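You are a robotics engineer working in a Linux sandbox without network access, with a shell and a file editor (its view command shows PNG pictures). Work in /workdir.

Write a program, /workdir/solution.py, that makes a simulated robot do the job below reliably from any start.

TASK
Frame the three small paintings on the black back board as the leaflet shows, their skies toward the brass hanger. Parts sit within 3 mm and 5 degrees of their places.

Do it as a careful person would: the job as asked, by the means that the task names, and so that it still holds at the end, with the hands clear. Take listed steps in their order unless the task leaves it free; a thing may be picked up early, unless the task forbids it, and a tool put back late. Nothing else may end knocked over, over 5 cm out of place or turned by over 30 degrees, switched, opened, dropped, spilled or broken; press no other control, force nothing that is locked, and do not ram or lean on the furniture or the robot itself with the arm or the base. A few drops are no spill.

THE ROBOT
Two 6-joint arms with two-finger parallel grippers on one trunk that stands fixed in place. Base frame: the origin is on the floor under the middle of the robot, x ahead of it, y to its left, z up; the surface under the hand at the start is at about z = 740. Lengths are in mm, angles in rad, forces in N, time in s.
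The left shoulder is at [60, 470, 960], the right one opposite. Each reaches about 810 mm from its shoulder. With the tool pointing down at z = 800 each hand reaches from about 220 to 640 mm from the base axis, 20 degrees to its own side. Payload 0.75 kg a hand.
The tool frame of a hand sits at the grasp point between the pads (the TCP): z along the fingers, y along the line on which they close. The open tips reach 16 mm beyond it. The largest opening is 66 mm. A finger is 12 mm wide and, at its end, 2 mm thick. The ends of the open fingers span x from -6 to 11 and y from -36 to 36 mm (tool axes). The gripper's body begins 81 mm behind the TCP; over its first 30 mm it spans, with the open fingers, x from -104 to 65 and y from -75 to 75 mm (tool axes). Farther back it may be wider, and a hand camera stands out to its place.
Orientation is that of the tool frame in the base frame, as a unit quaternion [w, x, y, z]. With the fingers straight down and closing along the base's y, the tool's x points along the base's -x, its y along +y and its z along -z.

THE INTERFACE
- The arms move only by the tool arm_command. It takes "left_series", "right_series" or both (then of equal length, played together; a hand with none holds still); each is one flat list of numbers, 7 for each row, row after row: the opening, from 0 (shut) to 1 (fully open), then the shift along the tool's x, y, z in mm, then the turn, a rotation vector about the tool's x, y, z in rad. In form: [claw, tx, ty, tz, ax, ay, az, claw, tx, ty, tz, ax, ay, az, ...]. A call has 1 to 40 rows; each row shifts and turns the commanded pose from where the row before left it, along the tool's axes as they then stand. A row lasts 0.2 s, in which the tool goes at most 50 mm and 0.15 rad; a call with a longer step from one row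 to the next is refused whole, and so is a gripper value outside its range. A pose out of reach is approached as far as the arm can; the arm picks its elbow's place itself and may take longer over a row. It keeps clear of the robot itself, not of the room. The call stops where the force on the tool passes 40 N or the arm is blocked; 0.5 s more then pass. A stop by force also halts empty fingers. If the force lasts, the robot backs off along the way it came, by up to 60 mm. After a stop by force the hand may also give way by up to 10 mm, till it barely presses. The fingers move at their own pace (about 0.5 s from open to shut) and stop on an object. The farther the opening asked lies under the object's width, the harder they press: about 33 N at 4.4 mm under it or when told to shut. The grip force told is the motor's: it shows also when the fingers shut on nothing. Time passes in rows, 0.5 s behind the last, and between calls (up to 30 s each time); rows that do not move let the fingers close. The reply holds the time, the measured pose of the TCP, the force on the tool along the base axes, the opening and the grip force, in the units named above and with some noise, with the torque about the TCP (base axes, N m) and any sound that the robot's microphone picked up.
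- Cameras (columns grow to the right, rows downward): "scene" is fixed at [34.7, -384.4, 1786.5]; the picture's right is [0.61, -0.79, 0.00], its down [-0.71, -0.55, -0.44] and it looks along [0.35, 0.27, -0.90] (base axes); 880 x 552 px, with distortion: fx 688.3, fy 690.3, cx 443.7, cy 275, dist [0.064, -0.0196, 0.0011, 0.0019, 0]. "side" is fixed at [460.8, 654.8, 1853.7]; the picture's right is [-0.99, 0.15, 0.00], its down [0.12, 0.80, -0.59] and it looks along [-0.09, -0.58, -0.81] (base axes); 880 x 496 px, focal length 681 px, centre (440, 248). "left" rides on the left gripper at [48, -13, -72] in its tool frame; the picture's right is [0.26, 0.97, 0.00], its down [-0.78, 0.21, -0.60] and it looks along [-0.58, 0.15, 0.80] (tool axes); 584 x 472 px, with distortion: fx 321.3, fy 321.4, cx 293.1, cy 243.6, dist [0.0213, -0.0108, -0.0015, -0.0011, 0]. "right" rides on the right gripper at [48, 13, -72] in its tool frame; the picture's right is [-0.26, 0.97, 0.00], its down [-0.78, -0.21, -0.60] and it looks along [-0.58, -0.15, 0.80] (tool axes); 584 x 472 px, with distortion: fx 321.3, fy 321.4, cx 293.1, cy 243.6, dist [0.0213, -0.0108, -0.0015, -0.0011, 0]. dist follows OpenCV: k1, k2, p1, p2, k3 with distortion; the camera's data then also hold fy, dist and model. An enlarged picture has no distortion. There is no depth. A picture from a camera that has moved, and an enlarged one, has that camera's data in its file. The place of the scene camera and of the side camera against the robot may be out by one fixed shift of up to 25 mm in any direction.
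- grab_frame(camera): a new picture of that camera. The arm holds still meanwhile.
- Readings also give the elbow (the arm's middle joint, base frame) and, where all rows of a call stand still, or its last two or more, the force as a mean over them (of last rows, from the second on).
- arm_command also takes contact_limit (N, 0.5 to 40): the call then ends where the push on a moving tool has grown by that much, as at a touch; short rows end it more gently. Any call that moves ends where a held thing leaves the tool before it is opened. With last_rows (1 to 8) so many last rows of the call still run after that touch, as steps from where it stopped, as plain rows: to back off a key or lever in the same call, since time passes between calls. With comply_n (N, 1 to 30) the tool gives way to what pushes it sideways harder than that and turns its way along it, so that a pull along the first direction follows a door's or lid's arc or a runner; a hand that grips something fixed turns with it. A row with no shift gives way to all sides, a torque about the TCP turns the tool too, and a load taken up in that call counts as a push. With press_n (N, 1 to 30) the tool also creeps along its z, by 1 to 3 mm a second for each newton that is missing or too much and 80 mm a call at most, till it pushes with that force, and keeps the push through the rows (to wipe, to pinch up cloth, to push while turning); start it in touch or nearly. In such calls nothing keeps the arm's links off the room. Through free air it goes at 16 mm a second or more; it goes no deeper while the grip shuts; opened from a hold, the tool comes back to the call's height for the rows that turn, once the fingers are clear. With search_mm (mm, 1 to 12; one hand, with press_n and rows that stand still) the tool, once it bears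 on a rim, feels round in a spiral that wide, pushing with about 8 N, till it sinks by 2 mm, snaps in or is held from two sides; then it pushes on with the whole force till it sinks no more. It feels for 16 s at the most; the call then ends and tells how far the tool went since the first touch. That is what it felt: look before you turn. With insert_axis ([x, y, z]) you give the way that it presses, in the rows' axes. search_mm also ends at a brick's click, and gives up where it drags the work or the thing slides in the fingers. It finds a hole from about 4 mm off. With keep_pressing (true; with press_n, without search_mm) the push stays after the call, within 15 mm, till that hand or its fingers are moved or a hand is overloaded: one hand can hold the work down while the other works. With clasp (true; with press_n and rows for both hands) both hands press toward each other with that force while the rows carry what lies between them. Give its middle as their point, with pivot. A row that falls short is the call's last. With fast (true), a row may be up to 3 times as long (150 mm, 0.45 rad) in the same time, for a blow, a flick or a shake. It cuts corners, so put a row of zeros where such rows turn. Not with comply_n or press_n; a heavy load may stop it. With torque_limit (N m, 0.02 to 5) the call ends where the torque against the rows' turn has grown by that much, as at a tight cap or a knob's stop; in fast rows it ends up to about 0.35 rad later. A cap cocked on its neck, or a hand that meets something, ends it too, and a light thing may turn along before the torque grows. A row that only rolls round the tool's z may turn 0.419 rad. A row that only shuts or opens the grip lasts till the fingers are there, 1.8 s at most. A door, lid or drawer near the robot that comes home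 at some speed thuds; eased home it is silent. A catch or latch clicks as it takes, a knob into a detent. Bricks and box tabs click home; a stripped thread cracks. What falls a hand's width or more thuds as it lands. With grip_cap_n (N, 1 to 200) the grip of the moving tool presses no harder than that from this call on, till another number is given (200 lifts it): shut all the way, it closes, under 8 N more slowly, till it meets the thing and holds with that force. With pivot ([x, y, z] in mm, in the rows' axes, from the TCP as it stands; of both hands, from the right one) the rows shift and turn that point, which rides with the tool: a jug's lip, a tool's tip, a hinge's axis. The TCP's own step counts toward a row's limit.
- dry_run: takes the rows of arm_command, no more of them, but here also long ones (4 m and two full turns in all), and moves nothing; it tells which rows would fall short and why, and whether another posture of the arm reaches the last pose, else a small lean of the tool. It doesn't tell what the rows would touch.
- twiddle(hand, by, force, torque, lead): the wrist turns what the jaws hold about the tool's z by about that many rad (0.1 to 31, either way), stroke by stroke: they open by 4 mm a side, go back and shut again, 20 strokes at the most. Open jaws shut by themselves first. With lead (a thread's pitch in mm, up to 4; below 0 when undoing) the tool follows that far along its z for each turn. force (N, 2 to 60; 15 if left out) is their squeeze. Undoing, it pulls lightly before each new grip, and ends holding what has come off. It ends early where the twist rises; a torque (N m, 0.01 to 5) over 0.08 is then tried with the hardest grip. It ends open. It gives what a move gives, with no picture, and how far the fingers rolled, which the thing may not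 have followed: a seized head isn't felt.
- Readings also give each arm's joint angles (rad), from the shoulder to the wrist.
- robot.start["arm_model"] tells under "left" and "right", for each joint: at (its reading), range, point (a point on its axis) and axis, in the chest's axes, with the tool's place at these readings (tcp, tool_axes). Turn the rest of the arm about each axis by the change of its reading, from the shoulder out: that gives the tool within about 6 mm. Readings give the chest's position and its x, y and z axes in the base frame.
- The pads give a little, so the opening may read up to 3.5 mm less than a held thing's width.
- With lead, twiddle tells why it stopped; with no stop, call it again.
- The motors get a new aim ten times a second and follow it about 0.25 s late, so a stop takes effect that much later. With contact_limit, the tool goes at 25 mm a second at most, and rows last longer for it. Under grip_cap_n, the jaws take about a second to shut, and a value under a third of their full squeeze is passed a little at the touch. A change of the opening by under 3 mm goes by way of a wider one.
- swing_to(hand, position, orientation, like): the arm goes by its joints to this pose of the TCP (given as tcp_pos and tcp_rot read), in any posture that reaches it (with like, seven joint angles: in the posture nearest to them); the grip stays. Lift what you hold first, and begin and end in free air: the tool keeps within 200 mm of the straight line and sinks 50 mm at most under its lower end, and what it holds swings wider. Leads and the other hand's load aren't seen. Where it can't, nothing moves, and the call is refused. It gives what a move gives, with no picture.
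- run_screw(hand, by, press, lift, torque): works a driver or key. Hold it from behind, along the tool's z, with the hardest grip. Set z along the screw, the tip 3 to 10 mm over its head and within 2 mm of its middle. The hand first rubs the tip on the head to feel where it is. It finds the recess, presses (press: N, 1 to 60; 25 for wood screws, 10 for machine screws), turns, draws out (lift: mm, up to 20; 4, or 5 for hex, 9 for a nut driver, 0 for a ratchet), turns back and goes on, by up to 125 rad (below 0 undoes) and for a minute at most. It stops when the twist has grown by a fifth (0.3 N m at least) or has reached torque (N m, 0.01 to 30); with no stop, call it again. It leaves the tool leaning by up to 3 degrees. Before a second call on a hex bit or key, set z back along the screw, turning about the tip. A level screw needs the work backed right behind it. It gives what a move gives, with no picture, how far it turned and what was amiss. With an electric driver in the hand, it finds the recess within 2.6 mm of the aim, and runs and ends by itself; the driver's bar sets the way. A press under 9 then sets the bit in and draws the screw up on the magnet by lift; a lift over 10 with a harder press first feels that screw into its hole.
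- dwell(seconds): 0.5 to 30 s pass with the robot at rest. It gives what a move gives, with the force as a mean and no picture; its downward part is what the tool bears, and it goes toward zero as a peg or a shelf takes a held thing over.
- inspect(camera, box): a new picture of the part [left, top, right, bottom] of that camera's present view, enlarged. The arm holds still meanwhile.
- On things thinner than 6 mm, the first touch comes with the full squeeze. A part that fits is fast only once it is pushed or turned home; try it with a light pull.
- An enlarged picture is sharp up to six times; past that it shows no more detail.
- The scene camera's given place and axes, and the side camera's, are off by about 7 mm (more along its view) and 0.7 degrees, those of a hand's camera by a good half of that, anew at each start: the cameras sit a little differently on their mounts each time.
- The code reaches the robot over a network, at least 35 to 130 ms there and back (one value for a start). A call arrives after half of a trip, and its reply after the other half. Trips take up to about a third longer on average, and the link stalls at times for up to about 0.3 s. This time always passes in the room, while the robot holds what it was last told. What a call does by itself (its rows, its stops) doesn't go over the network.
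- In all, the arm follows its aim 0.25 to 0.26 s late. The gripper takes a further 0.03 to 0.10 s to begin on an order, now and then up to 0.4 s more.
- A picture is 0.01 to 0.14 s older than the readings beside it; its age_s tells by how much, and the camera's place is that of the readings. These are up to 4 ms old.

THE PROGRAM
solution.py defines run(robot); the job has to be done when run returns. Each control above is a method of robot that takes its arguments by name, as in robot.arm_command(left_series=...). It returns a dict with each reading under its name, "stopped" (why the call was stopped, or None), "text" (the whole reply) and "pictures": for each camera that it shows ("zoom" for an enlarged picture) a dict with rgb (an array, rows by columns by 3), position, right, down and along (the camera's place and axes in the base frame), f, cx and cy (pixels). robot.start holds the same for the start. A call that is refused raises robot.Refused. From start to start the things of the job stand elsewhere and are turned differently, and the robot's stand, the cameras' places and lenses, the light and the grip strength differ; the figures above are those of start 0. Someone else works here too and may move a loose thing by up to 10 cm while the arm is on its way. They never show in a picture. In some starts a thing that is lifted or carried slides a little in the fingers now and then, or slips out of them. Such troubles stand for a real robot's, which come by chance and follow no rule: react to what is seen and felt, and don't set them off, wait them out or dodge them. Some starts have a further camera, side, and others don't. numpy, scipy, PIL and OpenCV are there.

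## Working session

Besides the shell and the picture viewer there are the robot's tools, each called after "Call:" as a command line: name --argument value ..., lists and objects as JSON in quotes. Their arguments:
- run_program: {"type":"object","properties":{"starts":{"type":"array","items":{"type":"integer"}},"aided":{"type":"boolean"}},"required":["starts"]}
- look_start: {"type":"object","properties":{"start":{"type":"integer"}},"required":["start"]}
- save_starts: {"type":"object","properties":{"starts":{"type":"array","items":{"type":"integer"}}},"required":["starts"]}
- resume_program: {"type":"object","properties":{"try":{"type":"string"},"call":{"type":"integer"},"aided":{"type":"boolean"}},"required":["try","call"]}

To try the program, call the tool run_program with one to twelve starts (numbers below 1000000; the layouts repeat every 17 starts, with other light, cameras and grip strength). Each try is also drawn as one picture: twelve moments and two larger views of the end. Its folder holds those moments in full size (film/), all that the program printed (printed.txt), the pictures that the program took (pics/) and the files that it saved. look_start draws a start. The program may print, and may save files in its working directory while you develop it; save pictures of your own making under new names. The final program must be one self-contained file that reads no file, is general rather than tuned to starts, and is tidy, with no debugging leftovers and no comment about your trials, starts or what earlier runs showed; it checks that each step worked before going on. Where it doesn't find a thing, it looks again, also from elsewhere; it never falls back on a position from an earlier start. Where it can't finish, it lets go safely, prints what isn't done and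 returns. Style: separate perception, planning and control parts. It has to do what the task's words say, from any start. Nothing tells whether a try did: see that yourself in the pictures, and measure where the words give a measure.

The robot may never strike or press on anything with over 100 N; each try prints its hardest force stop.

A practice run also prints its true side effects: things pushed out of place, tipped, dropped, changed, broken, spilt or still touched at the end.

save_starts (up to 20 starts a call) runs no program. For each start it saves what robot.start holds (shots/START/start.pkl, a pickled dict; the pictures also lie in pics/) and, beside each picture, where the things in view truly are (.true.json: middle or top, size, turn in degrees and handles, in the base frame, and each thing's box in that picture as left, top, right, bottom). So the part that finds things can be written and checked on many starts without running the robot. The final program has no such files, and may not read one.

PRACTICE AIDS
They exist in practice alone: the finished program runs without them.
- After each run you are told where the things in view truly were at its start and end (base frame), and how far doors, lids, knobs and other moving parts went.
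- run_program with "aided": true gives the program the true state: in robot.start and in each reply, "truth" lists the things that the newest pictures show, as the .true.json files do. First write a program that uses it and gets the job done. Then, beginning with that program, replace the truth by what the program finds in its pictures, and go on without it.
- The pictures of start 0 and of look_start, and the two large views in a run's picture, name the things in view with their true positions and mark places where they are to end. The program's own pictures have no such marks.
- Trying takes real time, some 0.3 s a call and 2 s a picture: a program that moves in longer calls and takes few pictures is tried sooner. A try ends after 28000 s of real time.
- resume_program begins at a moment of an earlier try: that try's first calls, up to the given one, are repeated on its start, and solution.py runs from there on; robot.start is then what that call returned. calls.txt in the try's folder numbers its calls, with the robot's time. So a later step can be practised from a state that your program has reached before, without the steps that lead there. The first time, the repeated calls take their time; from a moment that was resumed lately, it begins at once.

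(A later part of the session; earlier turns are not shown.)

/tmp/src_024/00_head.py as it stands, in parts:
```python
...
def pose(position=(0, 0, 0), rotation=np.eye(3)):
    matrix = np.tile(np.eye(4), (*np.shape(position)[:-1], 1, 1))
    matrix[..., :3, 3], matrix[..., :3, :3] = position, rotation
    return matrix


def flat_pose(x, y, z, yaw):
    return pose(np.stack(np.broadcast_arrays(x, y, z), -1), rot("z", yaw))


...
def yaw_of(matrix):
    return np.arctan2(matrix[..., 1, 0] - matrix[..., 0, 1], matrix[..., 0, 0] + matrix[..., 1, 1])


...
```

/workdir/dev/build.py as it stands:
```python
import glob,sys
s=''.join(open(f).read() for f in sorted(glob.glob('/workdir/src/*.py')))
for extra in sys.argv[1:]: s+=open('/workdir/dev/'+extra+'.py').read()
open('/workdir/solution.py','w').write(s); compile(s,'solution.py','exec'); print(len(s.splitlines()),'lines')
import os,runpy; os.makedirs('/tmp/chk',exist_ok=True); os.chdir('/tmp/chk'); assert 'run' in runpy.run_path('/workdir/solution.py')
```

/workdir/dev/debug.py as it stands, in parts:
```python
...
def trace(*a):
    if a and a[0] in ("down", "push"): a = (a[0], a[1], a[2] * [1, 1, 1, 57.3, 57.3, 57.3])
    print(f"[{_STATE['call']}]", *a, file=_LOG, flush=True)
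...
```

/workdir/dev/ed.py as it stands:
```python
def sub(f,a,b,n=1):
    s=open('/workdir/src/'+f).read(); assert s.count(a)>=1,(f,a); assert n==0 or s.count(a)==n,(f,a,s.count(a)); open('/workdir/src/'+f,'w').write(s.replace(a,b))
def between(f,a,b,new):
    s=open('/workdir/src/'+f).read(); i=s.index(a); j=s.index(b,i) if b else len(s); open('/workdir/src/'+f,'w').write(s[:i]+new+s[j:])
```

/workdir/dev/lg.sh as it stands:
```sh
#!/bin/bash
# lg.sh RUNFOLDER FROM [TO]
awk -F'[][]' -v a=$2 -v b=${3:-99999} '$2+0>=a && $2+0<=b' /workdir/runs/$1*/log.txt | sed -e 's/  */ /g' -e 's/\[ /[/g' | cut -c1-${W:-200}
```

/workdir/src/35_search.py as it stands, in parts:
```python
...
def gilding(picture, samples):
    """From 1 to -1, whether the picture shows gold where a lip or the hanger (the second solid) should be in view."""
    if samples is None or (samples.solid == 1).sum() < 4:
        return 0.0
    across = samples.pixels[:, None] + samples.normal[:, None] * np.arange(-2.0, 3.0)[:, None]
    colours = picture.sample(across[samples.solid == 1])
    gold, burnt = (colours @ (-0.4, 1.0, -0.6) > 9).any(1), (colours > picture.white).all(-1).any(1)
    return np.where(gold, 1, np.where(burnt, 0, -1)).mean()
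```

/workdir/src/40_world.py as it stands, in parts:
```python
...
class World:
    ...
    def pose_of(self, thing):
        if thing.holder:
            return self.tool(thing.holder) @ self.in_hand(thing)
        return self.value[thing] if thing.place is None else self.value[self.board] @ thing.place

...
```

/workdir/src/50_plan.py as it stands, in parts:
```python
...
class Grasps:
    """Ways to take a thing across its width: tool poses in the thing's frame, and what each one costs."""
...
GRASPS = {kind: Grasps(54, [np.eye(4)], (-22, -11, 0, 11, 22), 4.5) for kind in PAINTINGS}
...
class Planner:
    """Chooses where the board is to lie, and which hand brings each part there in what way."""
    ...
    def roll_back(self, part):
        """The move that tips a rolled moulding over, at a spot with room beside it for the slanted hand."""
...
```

```bash
cd /workdir && sed -i 's/(-0.4, 1.0, -0.6) > 9/(-0.4, 1.0, -0.6) > 6/' src/35_search.py && cat > dev/tumble.py <<'E'

# dev harness: tip mouldings over on purpose, then let the job right them
import inspect as _i
_tipped = tipped; _SIGN = [1]
def tipped(kind, share):
    F = flat_pose(0, 0, 0, 0 if _SIGN[0] > 0 else np.pi); return F @ _tipped(kind, share * (1.04 if kind is kind.upright else 1)) @ F
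_next, _free = Planner.next_move, Planner.is_free
_TODO = [(5, 1), (5, -1), (6, -1), (3, -1)]
def _dnext(s):
    w = s.world
    for t in w.parts[3:]: trace("STATE", t.kind.name, t.known, ([t.kind.upright] + t.kind.upright.rolled).index(t.kind), w.pose_of(t)[:3, 3].round(), np.degrees(yaw_of(w.pose_of(t))).round())
    _SIGN[0] = 1
    while _TODO:
        i, sign = _TODO.pop(0); part = w.parts[i]; _SIGN[0] = sign
        old = GRASPS[part.kind]; GRASPS[part.kind] = Grasps(2 * part.kind.half[1], [np.eye(4)], (-30, -15, 0, 15, 30), 10, (0, 10))
        s.is_free = lambda p, spots, b: _free(s, p, spots, b) & (_free(s, p, spots @ pose((0, -140, 0)), b) if sign < 0 else True)
        mv = s.roll_back(part); del s.is_free; GRASPS[part.kind] = old
        trace("SABOTAGE", i, sign, mv is not None)
        if mv: return mv
    _SIGN[0] = 1
    mv = _next(s)
    return mv if mv and mv.thing.kind is not mv.thing.kind.upright else None
Planner.next_move = _dnext
E
python3 dev/build.py debug tumble
```

```text
2156 lines
```

Call:
run_program --starts '[17]' --aided true

```text
start 17: the simulator could not run this start; take another
```

Call:
run_program --starts '[42]' --aided true

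```text
start 42: the program ran to its end; ended at 582 s after 367 calls; force stops 1, the hardest at 45 N; side effects: none; picture: runs/026_start42/film.png
truly, at the start (base frame, mm): back board middle [528.0, -69.0, 750.0], turned -85.0 degrees; forest painting middle [426.0, 172.0, 749.0], turned -151.0 degrees; lake painting middle [454.0, 291.0, 749.0], turned 89.0 degrees; field painting middle [580.0, 265.0, 749.0], turned 152.0 degrees; long frame moulding middle [319.0, -101.0, 751.0], turned -83.0 degrees; long frame moulding middle [428.0, -437.0, 751.0], turned -176.0 degrees; short frame moulding middle [470.0, -295.0, 751.0], turned 4.0 degrees; short frame moulding middle [536.0, -378.0, 751.0], turned 4.0 degrees
truly, at the end (base frame, mm): back board middle [528.0, -69.0, 750.0], turned -85.0 degrees; forest painting middle [426.0, 172.0, 749.0], turned -151.0 degrees; lake painting middle [454.0, 291.0, 749.0], turned 89.0 degrees; field painting middle [580.0, 265.0, 749.0], turned 152.0 degrees; long frame moulding middle [319.0, -101.0, 751.0], turned -83.0 degrees; long frame moulding middle [428.0, -437.0, 751.0], turned -176.0 degrees; short frame moulding middle [404.0, -555.0, 751.0], turned -136.0 degrees; short frame moulding middle [536.0, -378.0, 751.0], turned 4.0 degrees; grooved ledge middle [385.0, -765.0, 748.0], turned -88.0 degrees; square collar middle [486.0, -708.0, 753.0], turned -97.0 degrees; square collar middle [475.0, -765.0, 753.0], turned -83.0 degrees
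[106] Setback: the right arm was stopped: stopped in row 40 (right hand): th
[367] Not done, these parts are not in place: forest painting, lake painting
```

```bash
cd /workdir && W=230 dev/lg.sh 026_start42 29 400 | grep -v "surprise\|fit scene \(back\|fores\|lake\|field\|long\)\|STATE long" | head -150
```

```text
[29] mount right True [-0.7 2.26 8.42 -0.15 0.04 0.09] joints [0. 0. 0. 0. 0. 0.]
[29] fit right back sup 0.84 wk 0.84 n 164 lk 0.97 v 0.90 d [-2.4 5.92 -6.54 0.75 -4.67 -0.27]
[29] fit right back sup 0.78 wk 0.76 n 151 lk 0.93 v 0.90 d [2.39 -5.88 -6.52 -0.74 4.68 -0.28]
[30] mv r n8 to [505. -138. 916.] miss [1.5 -3.1 -0.7] dq [-40 353 -467 -38 241 -518] e [-5.5 -0.2 2.7 -1.9 0.3 0.1]
[31] mount right True [-0.87 2.1 8.46 -0.26 0.14 0.16] joints [-30. -4. 3. 86. -25. -58.]
[31] fit right back sup 0.93 wk 0.86 n 227 lk 0.96 v 0.77 d [0.11 -0.37 0.03 0.16 -0.28 -0.02]
[31] fit right field sup 1.00 wk 1.00 n 29 lk 0.88 v 1.00 d [-0.13 0.06 0.61 -0.04 0.12 0.05]
[32] mv r n15 to [424. -108. 900.] miss [2. 2.4 1.7] dq [238 -252 515 -275 -422 1350] e [1.3 2.7 -8.8 -3.8 -2.7 2.1]
[33] mount right True [-0.88 2.05 8.46 -0.3 0.14 0.17] joints [-33. -5. 5. 90. -25. -63.]
[33] fit right back sup 0.94 wk 0.87 n 236 lk 0.96 v 0.78 d [0.42 -0.25 -0.94 -0.1 -0.19 -0.01]
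[33] STATE short moulding True 0 [477. -292. 740.] 4.0
[33] STATE short moulding True 0 [542. -375. 740.] 4.0
[33] SABOTAGE 5 1 True
[33] MOVE short moulding right lean 0 off -3 cost 3.8 (array([465., -485.]), np.float64(180.0))
[35] mv r n44 to [474. -293. 886.] miss [0. -1.7 -2.7] dq [-448 -37 87 222 193 -3560] e [-4.7 2.8 5.2 2.9 -6.4 -7.2]
[36] fit right short sup 1.00 wk 1.00 n 65 lk 0.83 v 0.73 d [-1.71 -1.23 1.55 -0.18 0.14 -0.04]
[37] mv r n4 to [473. -292. 806.] miss [-3.9 3.6 -0.1] dq [7 129 73 -4 -203 10] e [11. -4.2 8.1 -0.5 -1.6 13.4]
[38] fit right short sup 1.00 wk 1.00 n 63 lk 0.82 v 0.70 d [0.9 -0.82 2.14 0.02 -0.21 -0.16]
[39] mv r n2 to [474. -292. 790.] miss [-1.2 1. -0.3] dq [-11 35 -4 2 -34 -13] e [1.2 2.6 -3.8 5.4 8.4 0.3]
[51] creep True 12 z 767.0 -1.2,1.0,22.7/2 1.1,1.2,20.6/1 4.3,1.3,20.7/2 3.6,1.0,19.7/2 2.5,0.3,18.3/2 1.4,-0.5,17.3/4 -0.2,-1.1,15.5/3 -0.3,-1.4,13.4/3 -1.9,-0.4,9.3/6 -1.8,-0.0,6.7/4 -0.6,0.6,4.8/4 -1.0,0.3,2.3/4 -0.7,0.5,-0.4/5
[53] mv r n3 to [473. -291. 821.] miss [-1.2 -0.8 0.1] dq [5 -109 -24 -12 136 12] e [-1.2 -4.6 8. 1.6 -4.4 2.7]
[55] mv r n46 to [468. -485. 821.] miss [-1.2 0.4 1.5] dq [-443 -105 190 -2 -86 2764] e [-2.6 -6.2 4.3 9.2 2.2 -5.1]
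[56] mv r n18 to [468. -511. 783.] miss [-0.3 4. -1.9] dq [-431 411 -241 843 510 -892] e [6.5 6.9 1.3 7. 1.6 6.5]
[64] creep True 8 z 749.0 -0.4,4.1,18.3/-10 -0.0,2.8,16.1/-10 0.3,1.6,13.8/-12 -0.2,1.3,11.8/-15 -0.4,0.7,10.1/-15 -0.4,-0.5,8.0/-17 -0.7,-0.9,4.5/-17 -0.4,-0.8,2.0/-16 0.6,-1.1,0.8/-6
[66] mv r n14 to [469. -555. 791.] miss [-0.9 0.4 0.3] dq [-78 -24 -81 -64 110 43] e [-0.3 -3. 5.2 -0.1 -1.2 4.7]
[67] mv r n3 to [468. -554. 855.] miss [1. 0.2 -0.8] dq [0 -142 19 -4 86 89] e [1.2 1.9 -1.1 1.7 -3.7 4.8]
[68] mv r n15 to [381. -552. 987.] miss [-1.5 -0.5 3.9] dq [301 -767 364 -800 -250 771] e [-6.2 -18.1 7.1 6.3 -5.5 -7.6]
[77] fit scene short sup 0.99 wk 0.99 n 168 lk 0.82 v 1.00 d [0.09 0.2 0.56 -0.02 -0.14 0.04]
[78] fit scene short sup 0.57 wk 0.35 n 95 lk 0.68 v 1.00 d [2.31 5.47 3.27 -3.82 0.22 0.26]
[78] fit scene short sup 0.51 wk 0.09 n 85 lk 0.57 v 1.00 d [-1.43 -14.69 -17.54 -0.38 0.12 0.11]
[78] fit scene short@0 sup 0.54 wk 0.21 n 119 lk 0.70 v 1.00 d [3.4 8.4 -7.05 -4.86 0.03 0.17]
[78] fit scene short@0 sup 0.45 wk 0.28 n 92 lk 0.64 v 1.00 d [-2.71 0.01 13.04 0.25 -0.14 0.23]
[78] fit scene short@1 sup 0.49 wk 0.46 n 113 lk 0.41 v 1.00 d [5.34 6.31 1.67 2.48 0.1 0.19]
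[78] fit scene short@1 sup 0.93 wk 0.73 n 150 lk 0.78 v 1.00 d [-2.08 2.4 18.43 0.09 -0.07 0.18]
[78] fit scene short@2 sup 0.59 wk 0.26 n 88 lk 0.71 v 1.00 d [1.7 3.51 6.16 0.48 0.05 0.19]
[78] fit scene short@2 sup 0.70 wk 0.13 n 89 lk 0.69 v 1.00 d [-6.1 -11.13 -13.67 3.63 0.09 0.13]
[78] STATE short moulding True 2 [468. -505. 740.] 0.0
[78] STATE short moulding True 0 [542. -375. 740.] 4.0
[78] SABOTAGE 5 -1 True
[78] MOVE short moulding right lean 10 off 4 cost 3.7 (array([490., -560.]), np.float64(-90.0))
[79] mv r n19 to [472. -505. 886.] miss [-2.4 -0.8 -4.4] dq [997 847 -403 -105 -241 -20] e [-1.5 9.1 3.2 -1.8 3.2 -6.1]
[80] fit right short@1 sup 0.97 wk 0.97 n 67 lk 0.54 v 0.85 d [-2.31 -1.94 2.71 -0.07 0.2 -0.07]
[81] mv r n4 to [469. -506. 806.] miss [1.6 -1.1 0.2] dq [-2 124 75 1 -214 7] e [-2.1 5.3 -10.4 -0.4 7.3 -0.2]
[82] fit right short@1 sup 1.00 wk 1.00 n 89 lk 0.60 v 0.74 d [-3.21 -0.35 4.31 -0.1 0.61 -0.1 ]
[83] mv r n2 to [467. -506. 790.] miss [0.1 0.4 0.1] dq [1 20 23 1 -44 1] e [2.5 -1.1 1.5 -3.4 -2.5 6.6]
[92] creep True 9 z 767.0 0.1,0.4,23.1/2 0.0,0.7,20.7/1 0.2,0.4,19.1/-0 0.1,0.4,16.4/0 -0.5,0.6,13.4/-2 -0.5,0.5,11.1/-1 -0.5,0.4,8.7/-2 0.9,-1.3,6.3/-1 -1.0,-0.9,3.4/-1 -1.3,-0.8,0.2/-0
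[94] mv r n3 to [466. -507. 822.] miss [-2.7 0.8 1.2] dq [-2 -114 -19 6 133 -8] e [0.8 -10.5 13.7 1.4 -4.8 -3. ]
[95] mv r n23 to [490. -563. 822.] miss [-0. 0.1 -2.2] dq [-200 33 -52 198 -89 1260] e [-2.9 5.2 0.5 8.5 -3. 1.4]
[96] mv r n18 to [465. -563. 783.] miss [-1. 0.4 -0.7] dq [-186 -5 714 2129 -245 -2418] e [-0.5 -3.8 -1.4 -15.9 -13.1 16.3]
[103] creep True 7 z 748.0 -1.2,0.5,19.1/-1 -2.7,1.1,15.2/-1 -4.0,1.4,11.4/-5 -4.5,1.9,8.6/-5 -2.5,0.4,4.8/-4 -0.4,-0.4,3.9/-6 -0.7,-0.6,1.1/-6 0.6,-0.8,0.6/-1
[105] mv r n14 to [427. -572. 794.] miss [1.7 1.4 3.2] dq [-100 -147 132 -125 7 38] e [3.6 -7.9 -0.8 -5.6 2.4 5.7]
[106] STOPPED stopped in row 40 (right hand): the force on the tool passed its limit at 45 N (the readings are from after the stop); the commanded pose is now the measured one t: 216.5
left_tcp_pos: [173.8, 664.8, 1052.5]
[106] PRINT Setback: the right arm was stopped: stopped in row 40 (right hand): the force on the tool passed its limit at 45 N (the readings are from after the stop); the commanded pose is now the measured one.
[107] mv r n5 to [294. -514. 855.] miss [-3.4 1.8 1.4] dq [0 -334 -36 -196 308 284] e [0.5 -22.2 18.9 1. -7.7 -5.2]
[108] mv r n10 to [225. -514. 987.] miss [-1.9 -1.1 -1.4] dq [266 -599 -68 -504 421 1121] e [-12.9 -11.5 11.4 3.2 -8. -13.7]
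[117] fit scene short sup 0.99 wk 0.99 n 168 lk 0.82 v 1.00 d [0.05 0.11 0.31 -0.02 -0.15 0.04]
[118] fit scene short sup 0.61 wk 0.05 n 132 lk 0.53 v 1.00 d [7.3 2.43 -4.69 -6.16 0.12 -0.86]
[118] fit scene short sup 0.72 wk 0.72 n 178 lk 0.64 v 1.00 d [4.19 -1.02 16.36 4.03 2.25 -1.15]
[118] fit scene short@0 sup 0.26 wk 0.08 n 67 lk 0.43 v 1.00 d [3.17 3.1 18.27 -0.03 0.3 -0.76]
[118] fit scene short@0 sup 0.37 wk 0.08 n 136 lk 0.65 v 1.00 d [-7.6 1.2 23.71 4.63 -0.93 -0.72]
[118] fit scene short@1 sup 0.34 wk 0.10 n 77 lk 0.43 v 1.00 d [-2.14 5.73 -2.09 1.11 0.31 -0.8 ]
[118] fit scene short@1 sup 0.48 wk 0.11 n 111 lk 0.54 v 1.00 d [-2.49 0.1 10.45 4.73 -0.72 -0.78]
[118] fit scene short@2 sup 0.68 wk 0.05 n 116 lk 0.49 v 1.00 d [-2.9 5.64 -8.22 0.19 -0.11 -0.83]
[118] fit scene short@2 sup 1.00 wk 1.00 n 228 lk 0.82 v 1.00 d [13.65 -3.24 -2.37 1.06 -0.12 -0.83]
[118] STATE short moulding True 3 [473. -560. 740.] -91.0
[118] STATE short moulding True 0 [538. -375. 740.] 4.0
[118] SABOTAGE 6 -1 False
[118] SABOTAGE 3 -1 False
[118] MOVE short moulding right lean 0 off -3 cost 3.2 (array([465., -560.]), np.float64(180.0))
[120] mv r n38 to [473. -558. 886.] miss [-1. -0.7 -8.6] dq [849 773 -301 -80 -455 -1739] e [-1.2 23.6 -5.2 -2.5 3.6 7. ]
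[121] fit right short@2 sup 1.00 wk 1.00 n 59 lk 0.89 v 0.74 d [-0.6 2.36 0.81 -0.01 0.12 -0.15]
[121] fit right long sup 1.00 wk 1.00 n 40 lk 0.88 v 1.00 d [-0.14 0.88 -0.8 0.1 -0.07 -0.04]
[121] fit right short sup 1.00 wk 1.00 n 72 lk 0.88 v 1.00 d [0.18 0.37 0.23 0.21 -0.05 0.11]
[122] mv r n4 to [474. -558. 806.] miss [1. 2.6 -2.1] dq [4 125 74 5 -221 -3] e [4.5 7.6 -5. 5.3 1.5 -0.1]
[123] fit right short@2 sup 1.00 wk 1.00 n 80 lk 0.87 v 0.71 d [0.05 0.24 0.64 -0.03 -0.21 0.01]
[124] mv r n2 to [474. -558. 790.] miss [-0.4 -2. 0.4] dq [-3 27 8 -4 -39 2] e [-6.4 -0. -1.5 4.9 3. -6.6]
[134] creep True 10 z 767.0 -0.4,-2.0,23.4/3 -1.1,-1.8,20.6/3 -1.2,0.5,18.4/2 0.2,0.4,16.5/-0 0.2,0.4,13.2/0 1.1,0.1,12.1/-0 -0.0,0.2,10.3/-0 -0.1,0.3,8.7/-1 -0.8,0.2,5.3/-1 -1.2,0.3,2.1/-2 -2.1,0.5,-1.5/-2
[136] mv r n3 to [473. -558. 820.] miss [-0.8 -0.6 1.1] dq [-1 -122 -15 1 132 -1] e [-1.2 -1.7 -1.5 -1.8 7.3 -0.9]
[137] mv r n23 to [468. -560. 820.] miss [2.5 2.2 2.7] dq [-6 -9 21 1 -17 1554] e [3.2 -4.9 -2.5 8.4 -1.5 6.6]
[138] mv r n18 to [468. -585. 784.] miss [2.3 2. 0.2] dq [-382 452 -376 728 611 -699] e [5.5 6.1 -10.3 4.6 6.8 0. ]
[144] creep False 6 z 749.0 2.3,2.1,20.4/6 2.4,2.0,20.3/6 3.1,1.9,20.1/5 3.4,1.6,20.1/12 3.4,1.3,19.7/17 3.5,1.0,19.4/19 3.5,0.5,18.9/25
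[146] mv r n14 to [471. -625. 811.] miss [1.5 4.1 -1.5] dq [-65 1 -127 -40 128 45] e [10.8 9.1 -10.1 -1.7 8.2 4.2]
[147] mv r n3 to [473. -621. 855.] miss [-3. -1.8 -3.2] dq [0 -90 6 6 64 54] e [-7. 6.7 3.1 -2. 3.1 6.3]
[148] mv r n15 to [382. -609. 987.] miss [-2.2 0.1 2.3] dq [248 -827 541 -706 -392 799] e [-3.4 -16.1 11.4 2.1 -7.6 2.5]
[157] fit scene short sup 0.99 wk 0.99 n 168 lk 0.82 v 1.00 d [0.03 0.08 0.26 -0.02 -0.11 0.03]
[158] fit scene short sup 0.74 wk 0.73 n 125 lk 0.79 v 1.00 d [3.23 13.62 -3.15 3.07 -0.3 1.03]
[158] fit scene short sup 0.45 wk 0.05 n 78 lk 0.55 v 1.00 d [4.41 -15.19 -6.83 -1.85 0.07 1.12]
[158] fit scene short@0 sup 0.57 wk 0.16 n 132 lk 0.62 v 1.00 d [3.31 -3.97 29.75 2.16 -0.25 1.04]
[158] fit scene short@0 sup 0.47 wk 0.28 n 98 lk 0.65 v 1.00 d [-3.25 -4.86 12.09 -6.1 0.06 1.1 ]
[158] fit scene short@1 sup 0.39 wk 0.13 n 92 lk 0.62 v 1.00 d [4.03 5.97 4.52 0.85 -0.02 1.18]
[158] fit scene short@1 sup 0.66 wk 0.14 n 114 lk 0.67 v 1.00 d [7.74 20.38 63.15 -7.01 0.18 1.1 ]
[158] fit scene short@2 sup 1.00 wk 1.00 n 160 lk 0.89 v 1.00 d [3.02 11.53 -1.33 -1.5 -0.05 1.16]
[158] fit scene short@2 sup 0.57 wk 0.05 n 77 lk 0.59 v 1.00 d [-0.32 3.79 28.17 -3.11 0.04 1.15]
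[158] STATE short moulding True 3 [468. -555. 740.] 176.0
[158] STATE short moulding True 0 [539. -375. 740.] 4.0
[158] MOVE short moulding right lean 0 off -3 cost 3.0 (array([465., -560.]), np.float64(180.0))
[159] mv r n17 to [471. -555. 886.] miss [-0.7 -2.2 -1.8] dq [874 767 -284 -92 -446 -85] e [-1.9 5. -1.1 -8.4 1.5 -7.3]
[160] fit right short@2 sup 1.00 wk 1.00 n 57 lk 0.73 v 0.73 d [-2.04 0.42 0.75 0. 0.24 -0.16]
[161] mv r n4 to [471. -556. 806.] miss [1.5 1.8 -0.4] dq [2 141 73 9 -220 9] e [4.7 3.2 -4.1 0.8 0.1 15.5]
[162] fit right short@2 sup 1.00 wk 1.00 n 79 lk 0.72 v 0.73 d [-1.01 0.33 0.23 -0.04 -0.04 -0.12]
[163] mv r n2 to [471. -556. 790.] miss [0.5 1.2 -0.6] dq [-4 32 7 0 -38 -14] e [1.3 -0.5 3.4 5. -7.4 3.3]
[171] creep True 8 z 767.0 0.5,1.2,22.4/5 -0.0,-0.5,20.5/6 -0.1,-0.9,17.3/6 -0.6,-0.7,14.7/5 -0.7,-0.9,12.2/5 -1.3,0.4,8.6/-3 -1.3,0.6,6.4/-2 -2.1,0.7,2.7/-2 -1.7,0.2,0.3/-2
[173] mv r n3 to [471. -556. 822.] miss [-1.6 -0.4 0.2] dq [5 -120 -19 -12 138 13] e [-0.5 -4.7 7.4 -3.4 -3.5 -5.5]
[174] mv r n2 to [467. -560. 822.] miss [-2.4 -0.4 0.7] dq [-11 -2 4 3 -1 -72] e [-3.8 -1.4 -0.3 4. 13. 0.2]
[175] mv r n18 to [467. -586. 785.] miss [0.1 -0.7 -1.6] dq [-377 452 -381 727 594 -691] e [-1.1 6.2 -5.5 -0.4 1.8 2.7]
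[182] creep False 7 z 749.0 0.1,-0.7,18.5/-4 0.7,-0.7,18.6/-7 1.1,-0.7,18.7/-6 1.5,-0.9,18.4/-6 2.3,-1.1,18.0/-6 2.9,-0.8,17.4/-5 3.0,-1.0,16.7/2 3.0,-1.3,16.6/14
[184] mv r n14 to [468. -628. 811.] miss [-0.9 0. -2.4] dq [-66 -2 -123 -42 127 44] e [-2.5 6.1 1.5 3.5 -0.3 1.5]
[185] mv r n3 to [468. -628. 855.] miss [-1. 0.7 -1.3] dq [0 -93 6 5 66 57] e [-0. 2.9 2.1 0.1 2. 2.9]
[186] mv r n15 to [382. -614. 987.] miss [-0.3 0.8 2.8] dq [249 -798 502 -711 -368 795] e [1.3 -8.6 0.8 0.6 0.7 -4.6]
[195] fit scene short sup 0.99 wk 0.99 n 168 lk 0.82 v 1.00 d [0.04 0.09 0.28 -0.04 -0.11 0.03]
[196] fit scene short sup 0.30 wk 0.09 n 45 lk 0.66 v 1.00 d [-1.3 0.25 -2.87 -17.48 0.33 -1.07]
[196] fit scene short sup 0.00 wk 0.01 n 0 lk 0.25 v 1.00 d [3.17 -0.27 -3.64 17.4 -1.14 -1.04]
[196] fit scene short@0 sup 0.19 wk 0.19 n 44 lk 0.38 v 1.00 d [2.02 7.32 -4.06 0.53 -1.13 -0.92]
[196] fit scene short@0 sup 0.18 wk 0.11 n 39 lk 0.65 v 1.00 d [-1.1 -9.23 2.48 -12.32 -1.78 -2.17]
[196] fit scene short@1 sup 0.00 wk 0.01 n 0 lk 0.30 v 1.00 d [-0.83 8.05 -0.81 -6.65 -0.11 -0.57]
[196] fit scene short@1 sup 0.26 wk 0.08 n 36 lk 0.63 v 1.00 d [1.41 0.67 0.37 11.17 -0.19 -1.19]
[196] fit scene short@2 sup 0.34 wk 0.03 n 40 lk 0.78 v 1.00 d [1.33 -0.41 0.23 7.51 -0.14 -1.05]
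[196] fit scene short@2 sup 0.48 wk 0.45 n 45 lk 0.55 v 1.00 d [0.37 -8.25 -13.51 22.07 -10.27 0.53]
[197] fit scene short sup 0.75 wk 0.74 n 125 lk 0.79 v 1.00 d [5.43 14.53 -2.82 3.07 -0.35 -0.03]
[197] fit scene short sup 0.45 wk 0.05 n 76 lk 0.56 v 1.00 d [-0.2 -16.18 -6.39 -1.86 0.01 0.1 ]
[197] fit scene short@0 sup 0.56 wk 0.14 n 128 lk 0.62 v 1.00 d [4.45 -3.98 31.95 2.2 -0.14 0.04]
[197] fit scene short@0 sup 0.48 wk 0.28 n 99 lk 0.66 v 1.00 d [-4.92 -6.6 10.74 -6.05 -0.1 0.13]
[197] fit scene short@1 sup 0.39 wk 0.14 n 90 lk 0.60 v 1.00 d [1.58 7.38 3.79 0.85 0.02 0.15]
[197] fit scene short@1 sup 0.64 wk 0.14 n 108 lk 0.67 v 1.00 d [8.55 18.72 62.39 -6.99 0.24 0.09]
[197] fit scene short@2 sup 1.00 wk 1.00 n 158 lk 0.89 v 1.00 d [5.05 12.3 -0.72 -1.48 0.02 0.14]
[197] fit scene short@2 sup 0.58 wk 0.05 n 76 lk 0.59 v 1.00 d [0.98 3.17 29.1 -3.03 -0.01 0.16]
[197] STATE short moulding True 3 [467. -560. 740.] -180.0
[197] STATE short moulding True 0 [540. -376. 740.] 4.0
[197] MOVE short moulding right lean 0 off -3 cost 3.0 (array([465., -560.]), np.float64(180.0))
[198] mv r n17 to [470. -560. 886.] miss [0.9 0.3 -4.7] dq [867 758 -284 -94 -441 -161] e [3.3 9. 3.5 -4.8 -13.6 4.6]
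[199] fit right short@2 sup 1.00 wk 1.00 n 57 lk 0.73 v 0.72 d [-1.57 0.1 0.61 -0. 0.2 -0.15]
[200] mv r n4 to [470. -561. 806.] miss [-1.6 -0.5 1.4] dq [-3 138 69 7 -206 -1] e [-4.8 -6.5 5.7 7.3 1.2 -6.1]
[201] fit right short@2 sup 1.00 wk 1.00 n 79 lk 0.74 v 0.74 d [-0.83 0.14 0.29 -0.02 -0.07 -0.06]
[202] mv r n2 to [470. -561. 790.] miss [0.3 0.3 -1.3] dq [5 40 -1 -7 -40 7] e [-1.6 5. -3.6 7. 1.7 -5. ]
[213] creep True 11 z 767.0 0.3,0.3,21.7/1 1.8,0.3,20.2/-0 2.8,-0.0,19.0/-2 4.0,-0.3,18.8/-2 1.6,-0.1,16.9/-1 1.3,0.0,15.9/-1 0.1,-0.1,13.4/-0 0.1,-0.0,11.3/-2 -0.2,-0.1,9.5/-2 -0.8,0.3,6.0/1 -0.9,0.0,3.7/-1 -2.7,0.4,-1.1/0
[215] mv r n3 to [468. -560. 821.] miss [0.7 -0.8 0. ] dq [1 -121 -19 -2 140 2] e [0.1 1.5 -2.8 -4.5 -0.2 -4.5]
[216] mv r n2 to [465. -560. 821.] miss [1.3 -2.1 1. ] dq [-1 -8 14 4 -5 6] e [-5.7 0.1 -4.6 3.9 -0.1 -3.3]
[217] mv r n18 to [465. -585. 784.] miss [1.4 0. 0.3] dq [-375 449 -374 729 611 -694] e [1.7 3.4 -8. 0.6 4.2 5.4]
[225] creep False 8 z 749.0 1.3,0.0,20.3/-1 1.5,0.3,19.6/2 1.6,0.1,19.4/3 2.1,-0.1,19.1/3 2.2,-0.1,18.7/3 2.5,-0.2,18.2/8 2.5,-0.6,18.1/14 2.1,-0.7,17.4/29 1.3,-0.8,17.5/40
[227] mv r n14 to [465. -626. 811.] miss [0.1 0.9 0. ] dq [-66 -2 -123 -42 127 44] e [1. 1.6 -0.6 2.2 3. 2.5]
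[228] mv r n3 to [465. -626. 855.] miss [-0.8 0.7 1.8] dq [0 -89 5 5 63 54] e [-0.2 -3.4 2.8 1.7 5.1 7.1]
[229] mv r n15 to [382. -612. 987.] miss [-1.7 -0.2 0.7] dq [252 -788 491 -708 -371 824] e [-2.3 -13.7 14.3 -0.1 -13.8 1.3]
[238] fit scene short sup 0.99 wk 0.99 n 168 lk 0.82 v 1.00 d [0.04 0.09 0.29 -0.05 -0.11 0.03]
[239] fit scene short sup 0.75 wk 0.75 n 131 lk 0.79 v 1.00 d [0.02 12.75 -2.54 3.15 -0.22 1.93]
[239] fit scene short sup 0.45 wk 0.03 n 79 lk 0.56 v 1.00 d [1.43 -15.35 -8.06 -1.9 0.08 1.99]
[239] fit scene short@0 sup 0.57 wk 0.16 n 135 lk 0.62 v 1.00 d [1.66 -5.93 32.36 2.34 -0.34 1.86]
[239] fit scene short@0 sup 0.48 wk 0.31 n 104 lk 0.66 v 1.00 d [-0.37 -4.5 11.57 -6.2 -0.12 2.03]
[239] fit scene short@1 sup 0.39 wk 0.14 n 95 lk 0.61 v 1.00 d [-1.89 4. 7.09 0.99 -0.13 2.02]
[239] fit scene short@1 sup 0.72 wk 0.13 n 128 lk 0.67 v 1.00 d [7.59 22.2 65. -7.19 0.21 1.95]
```

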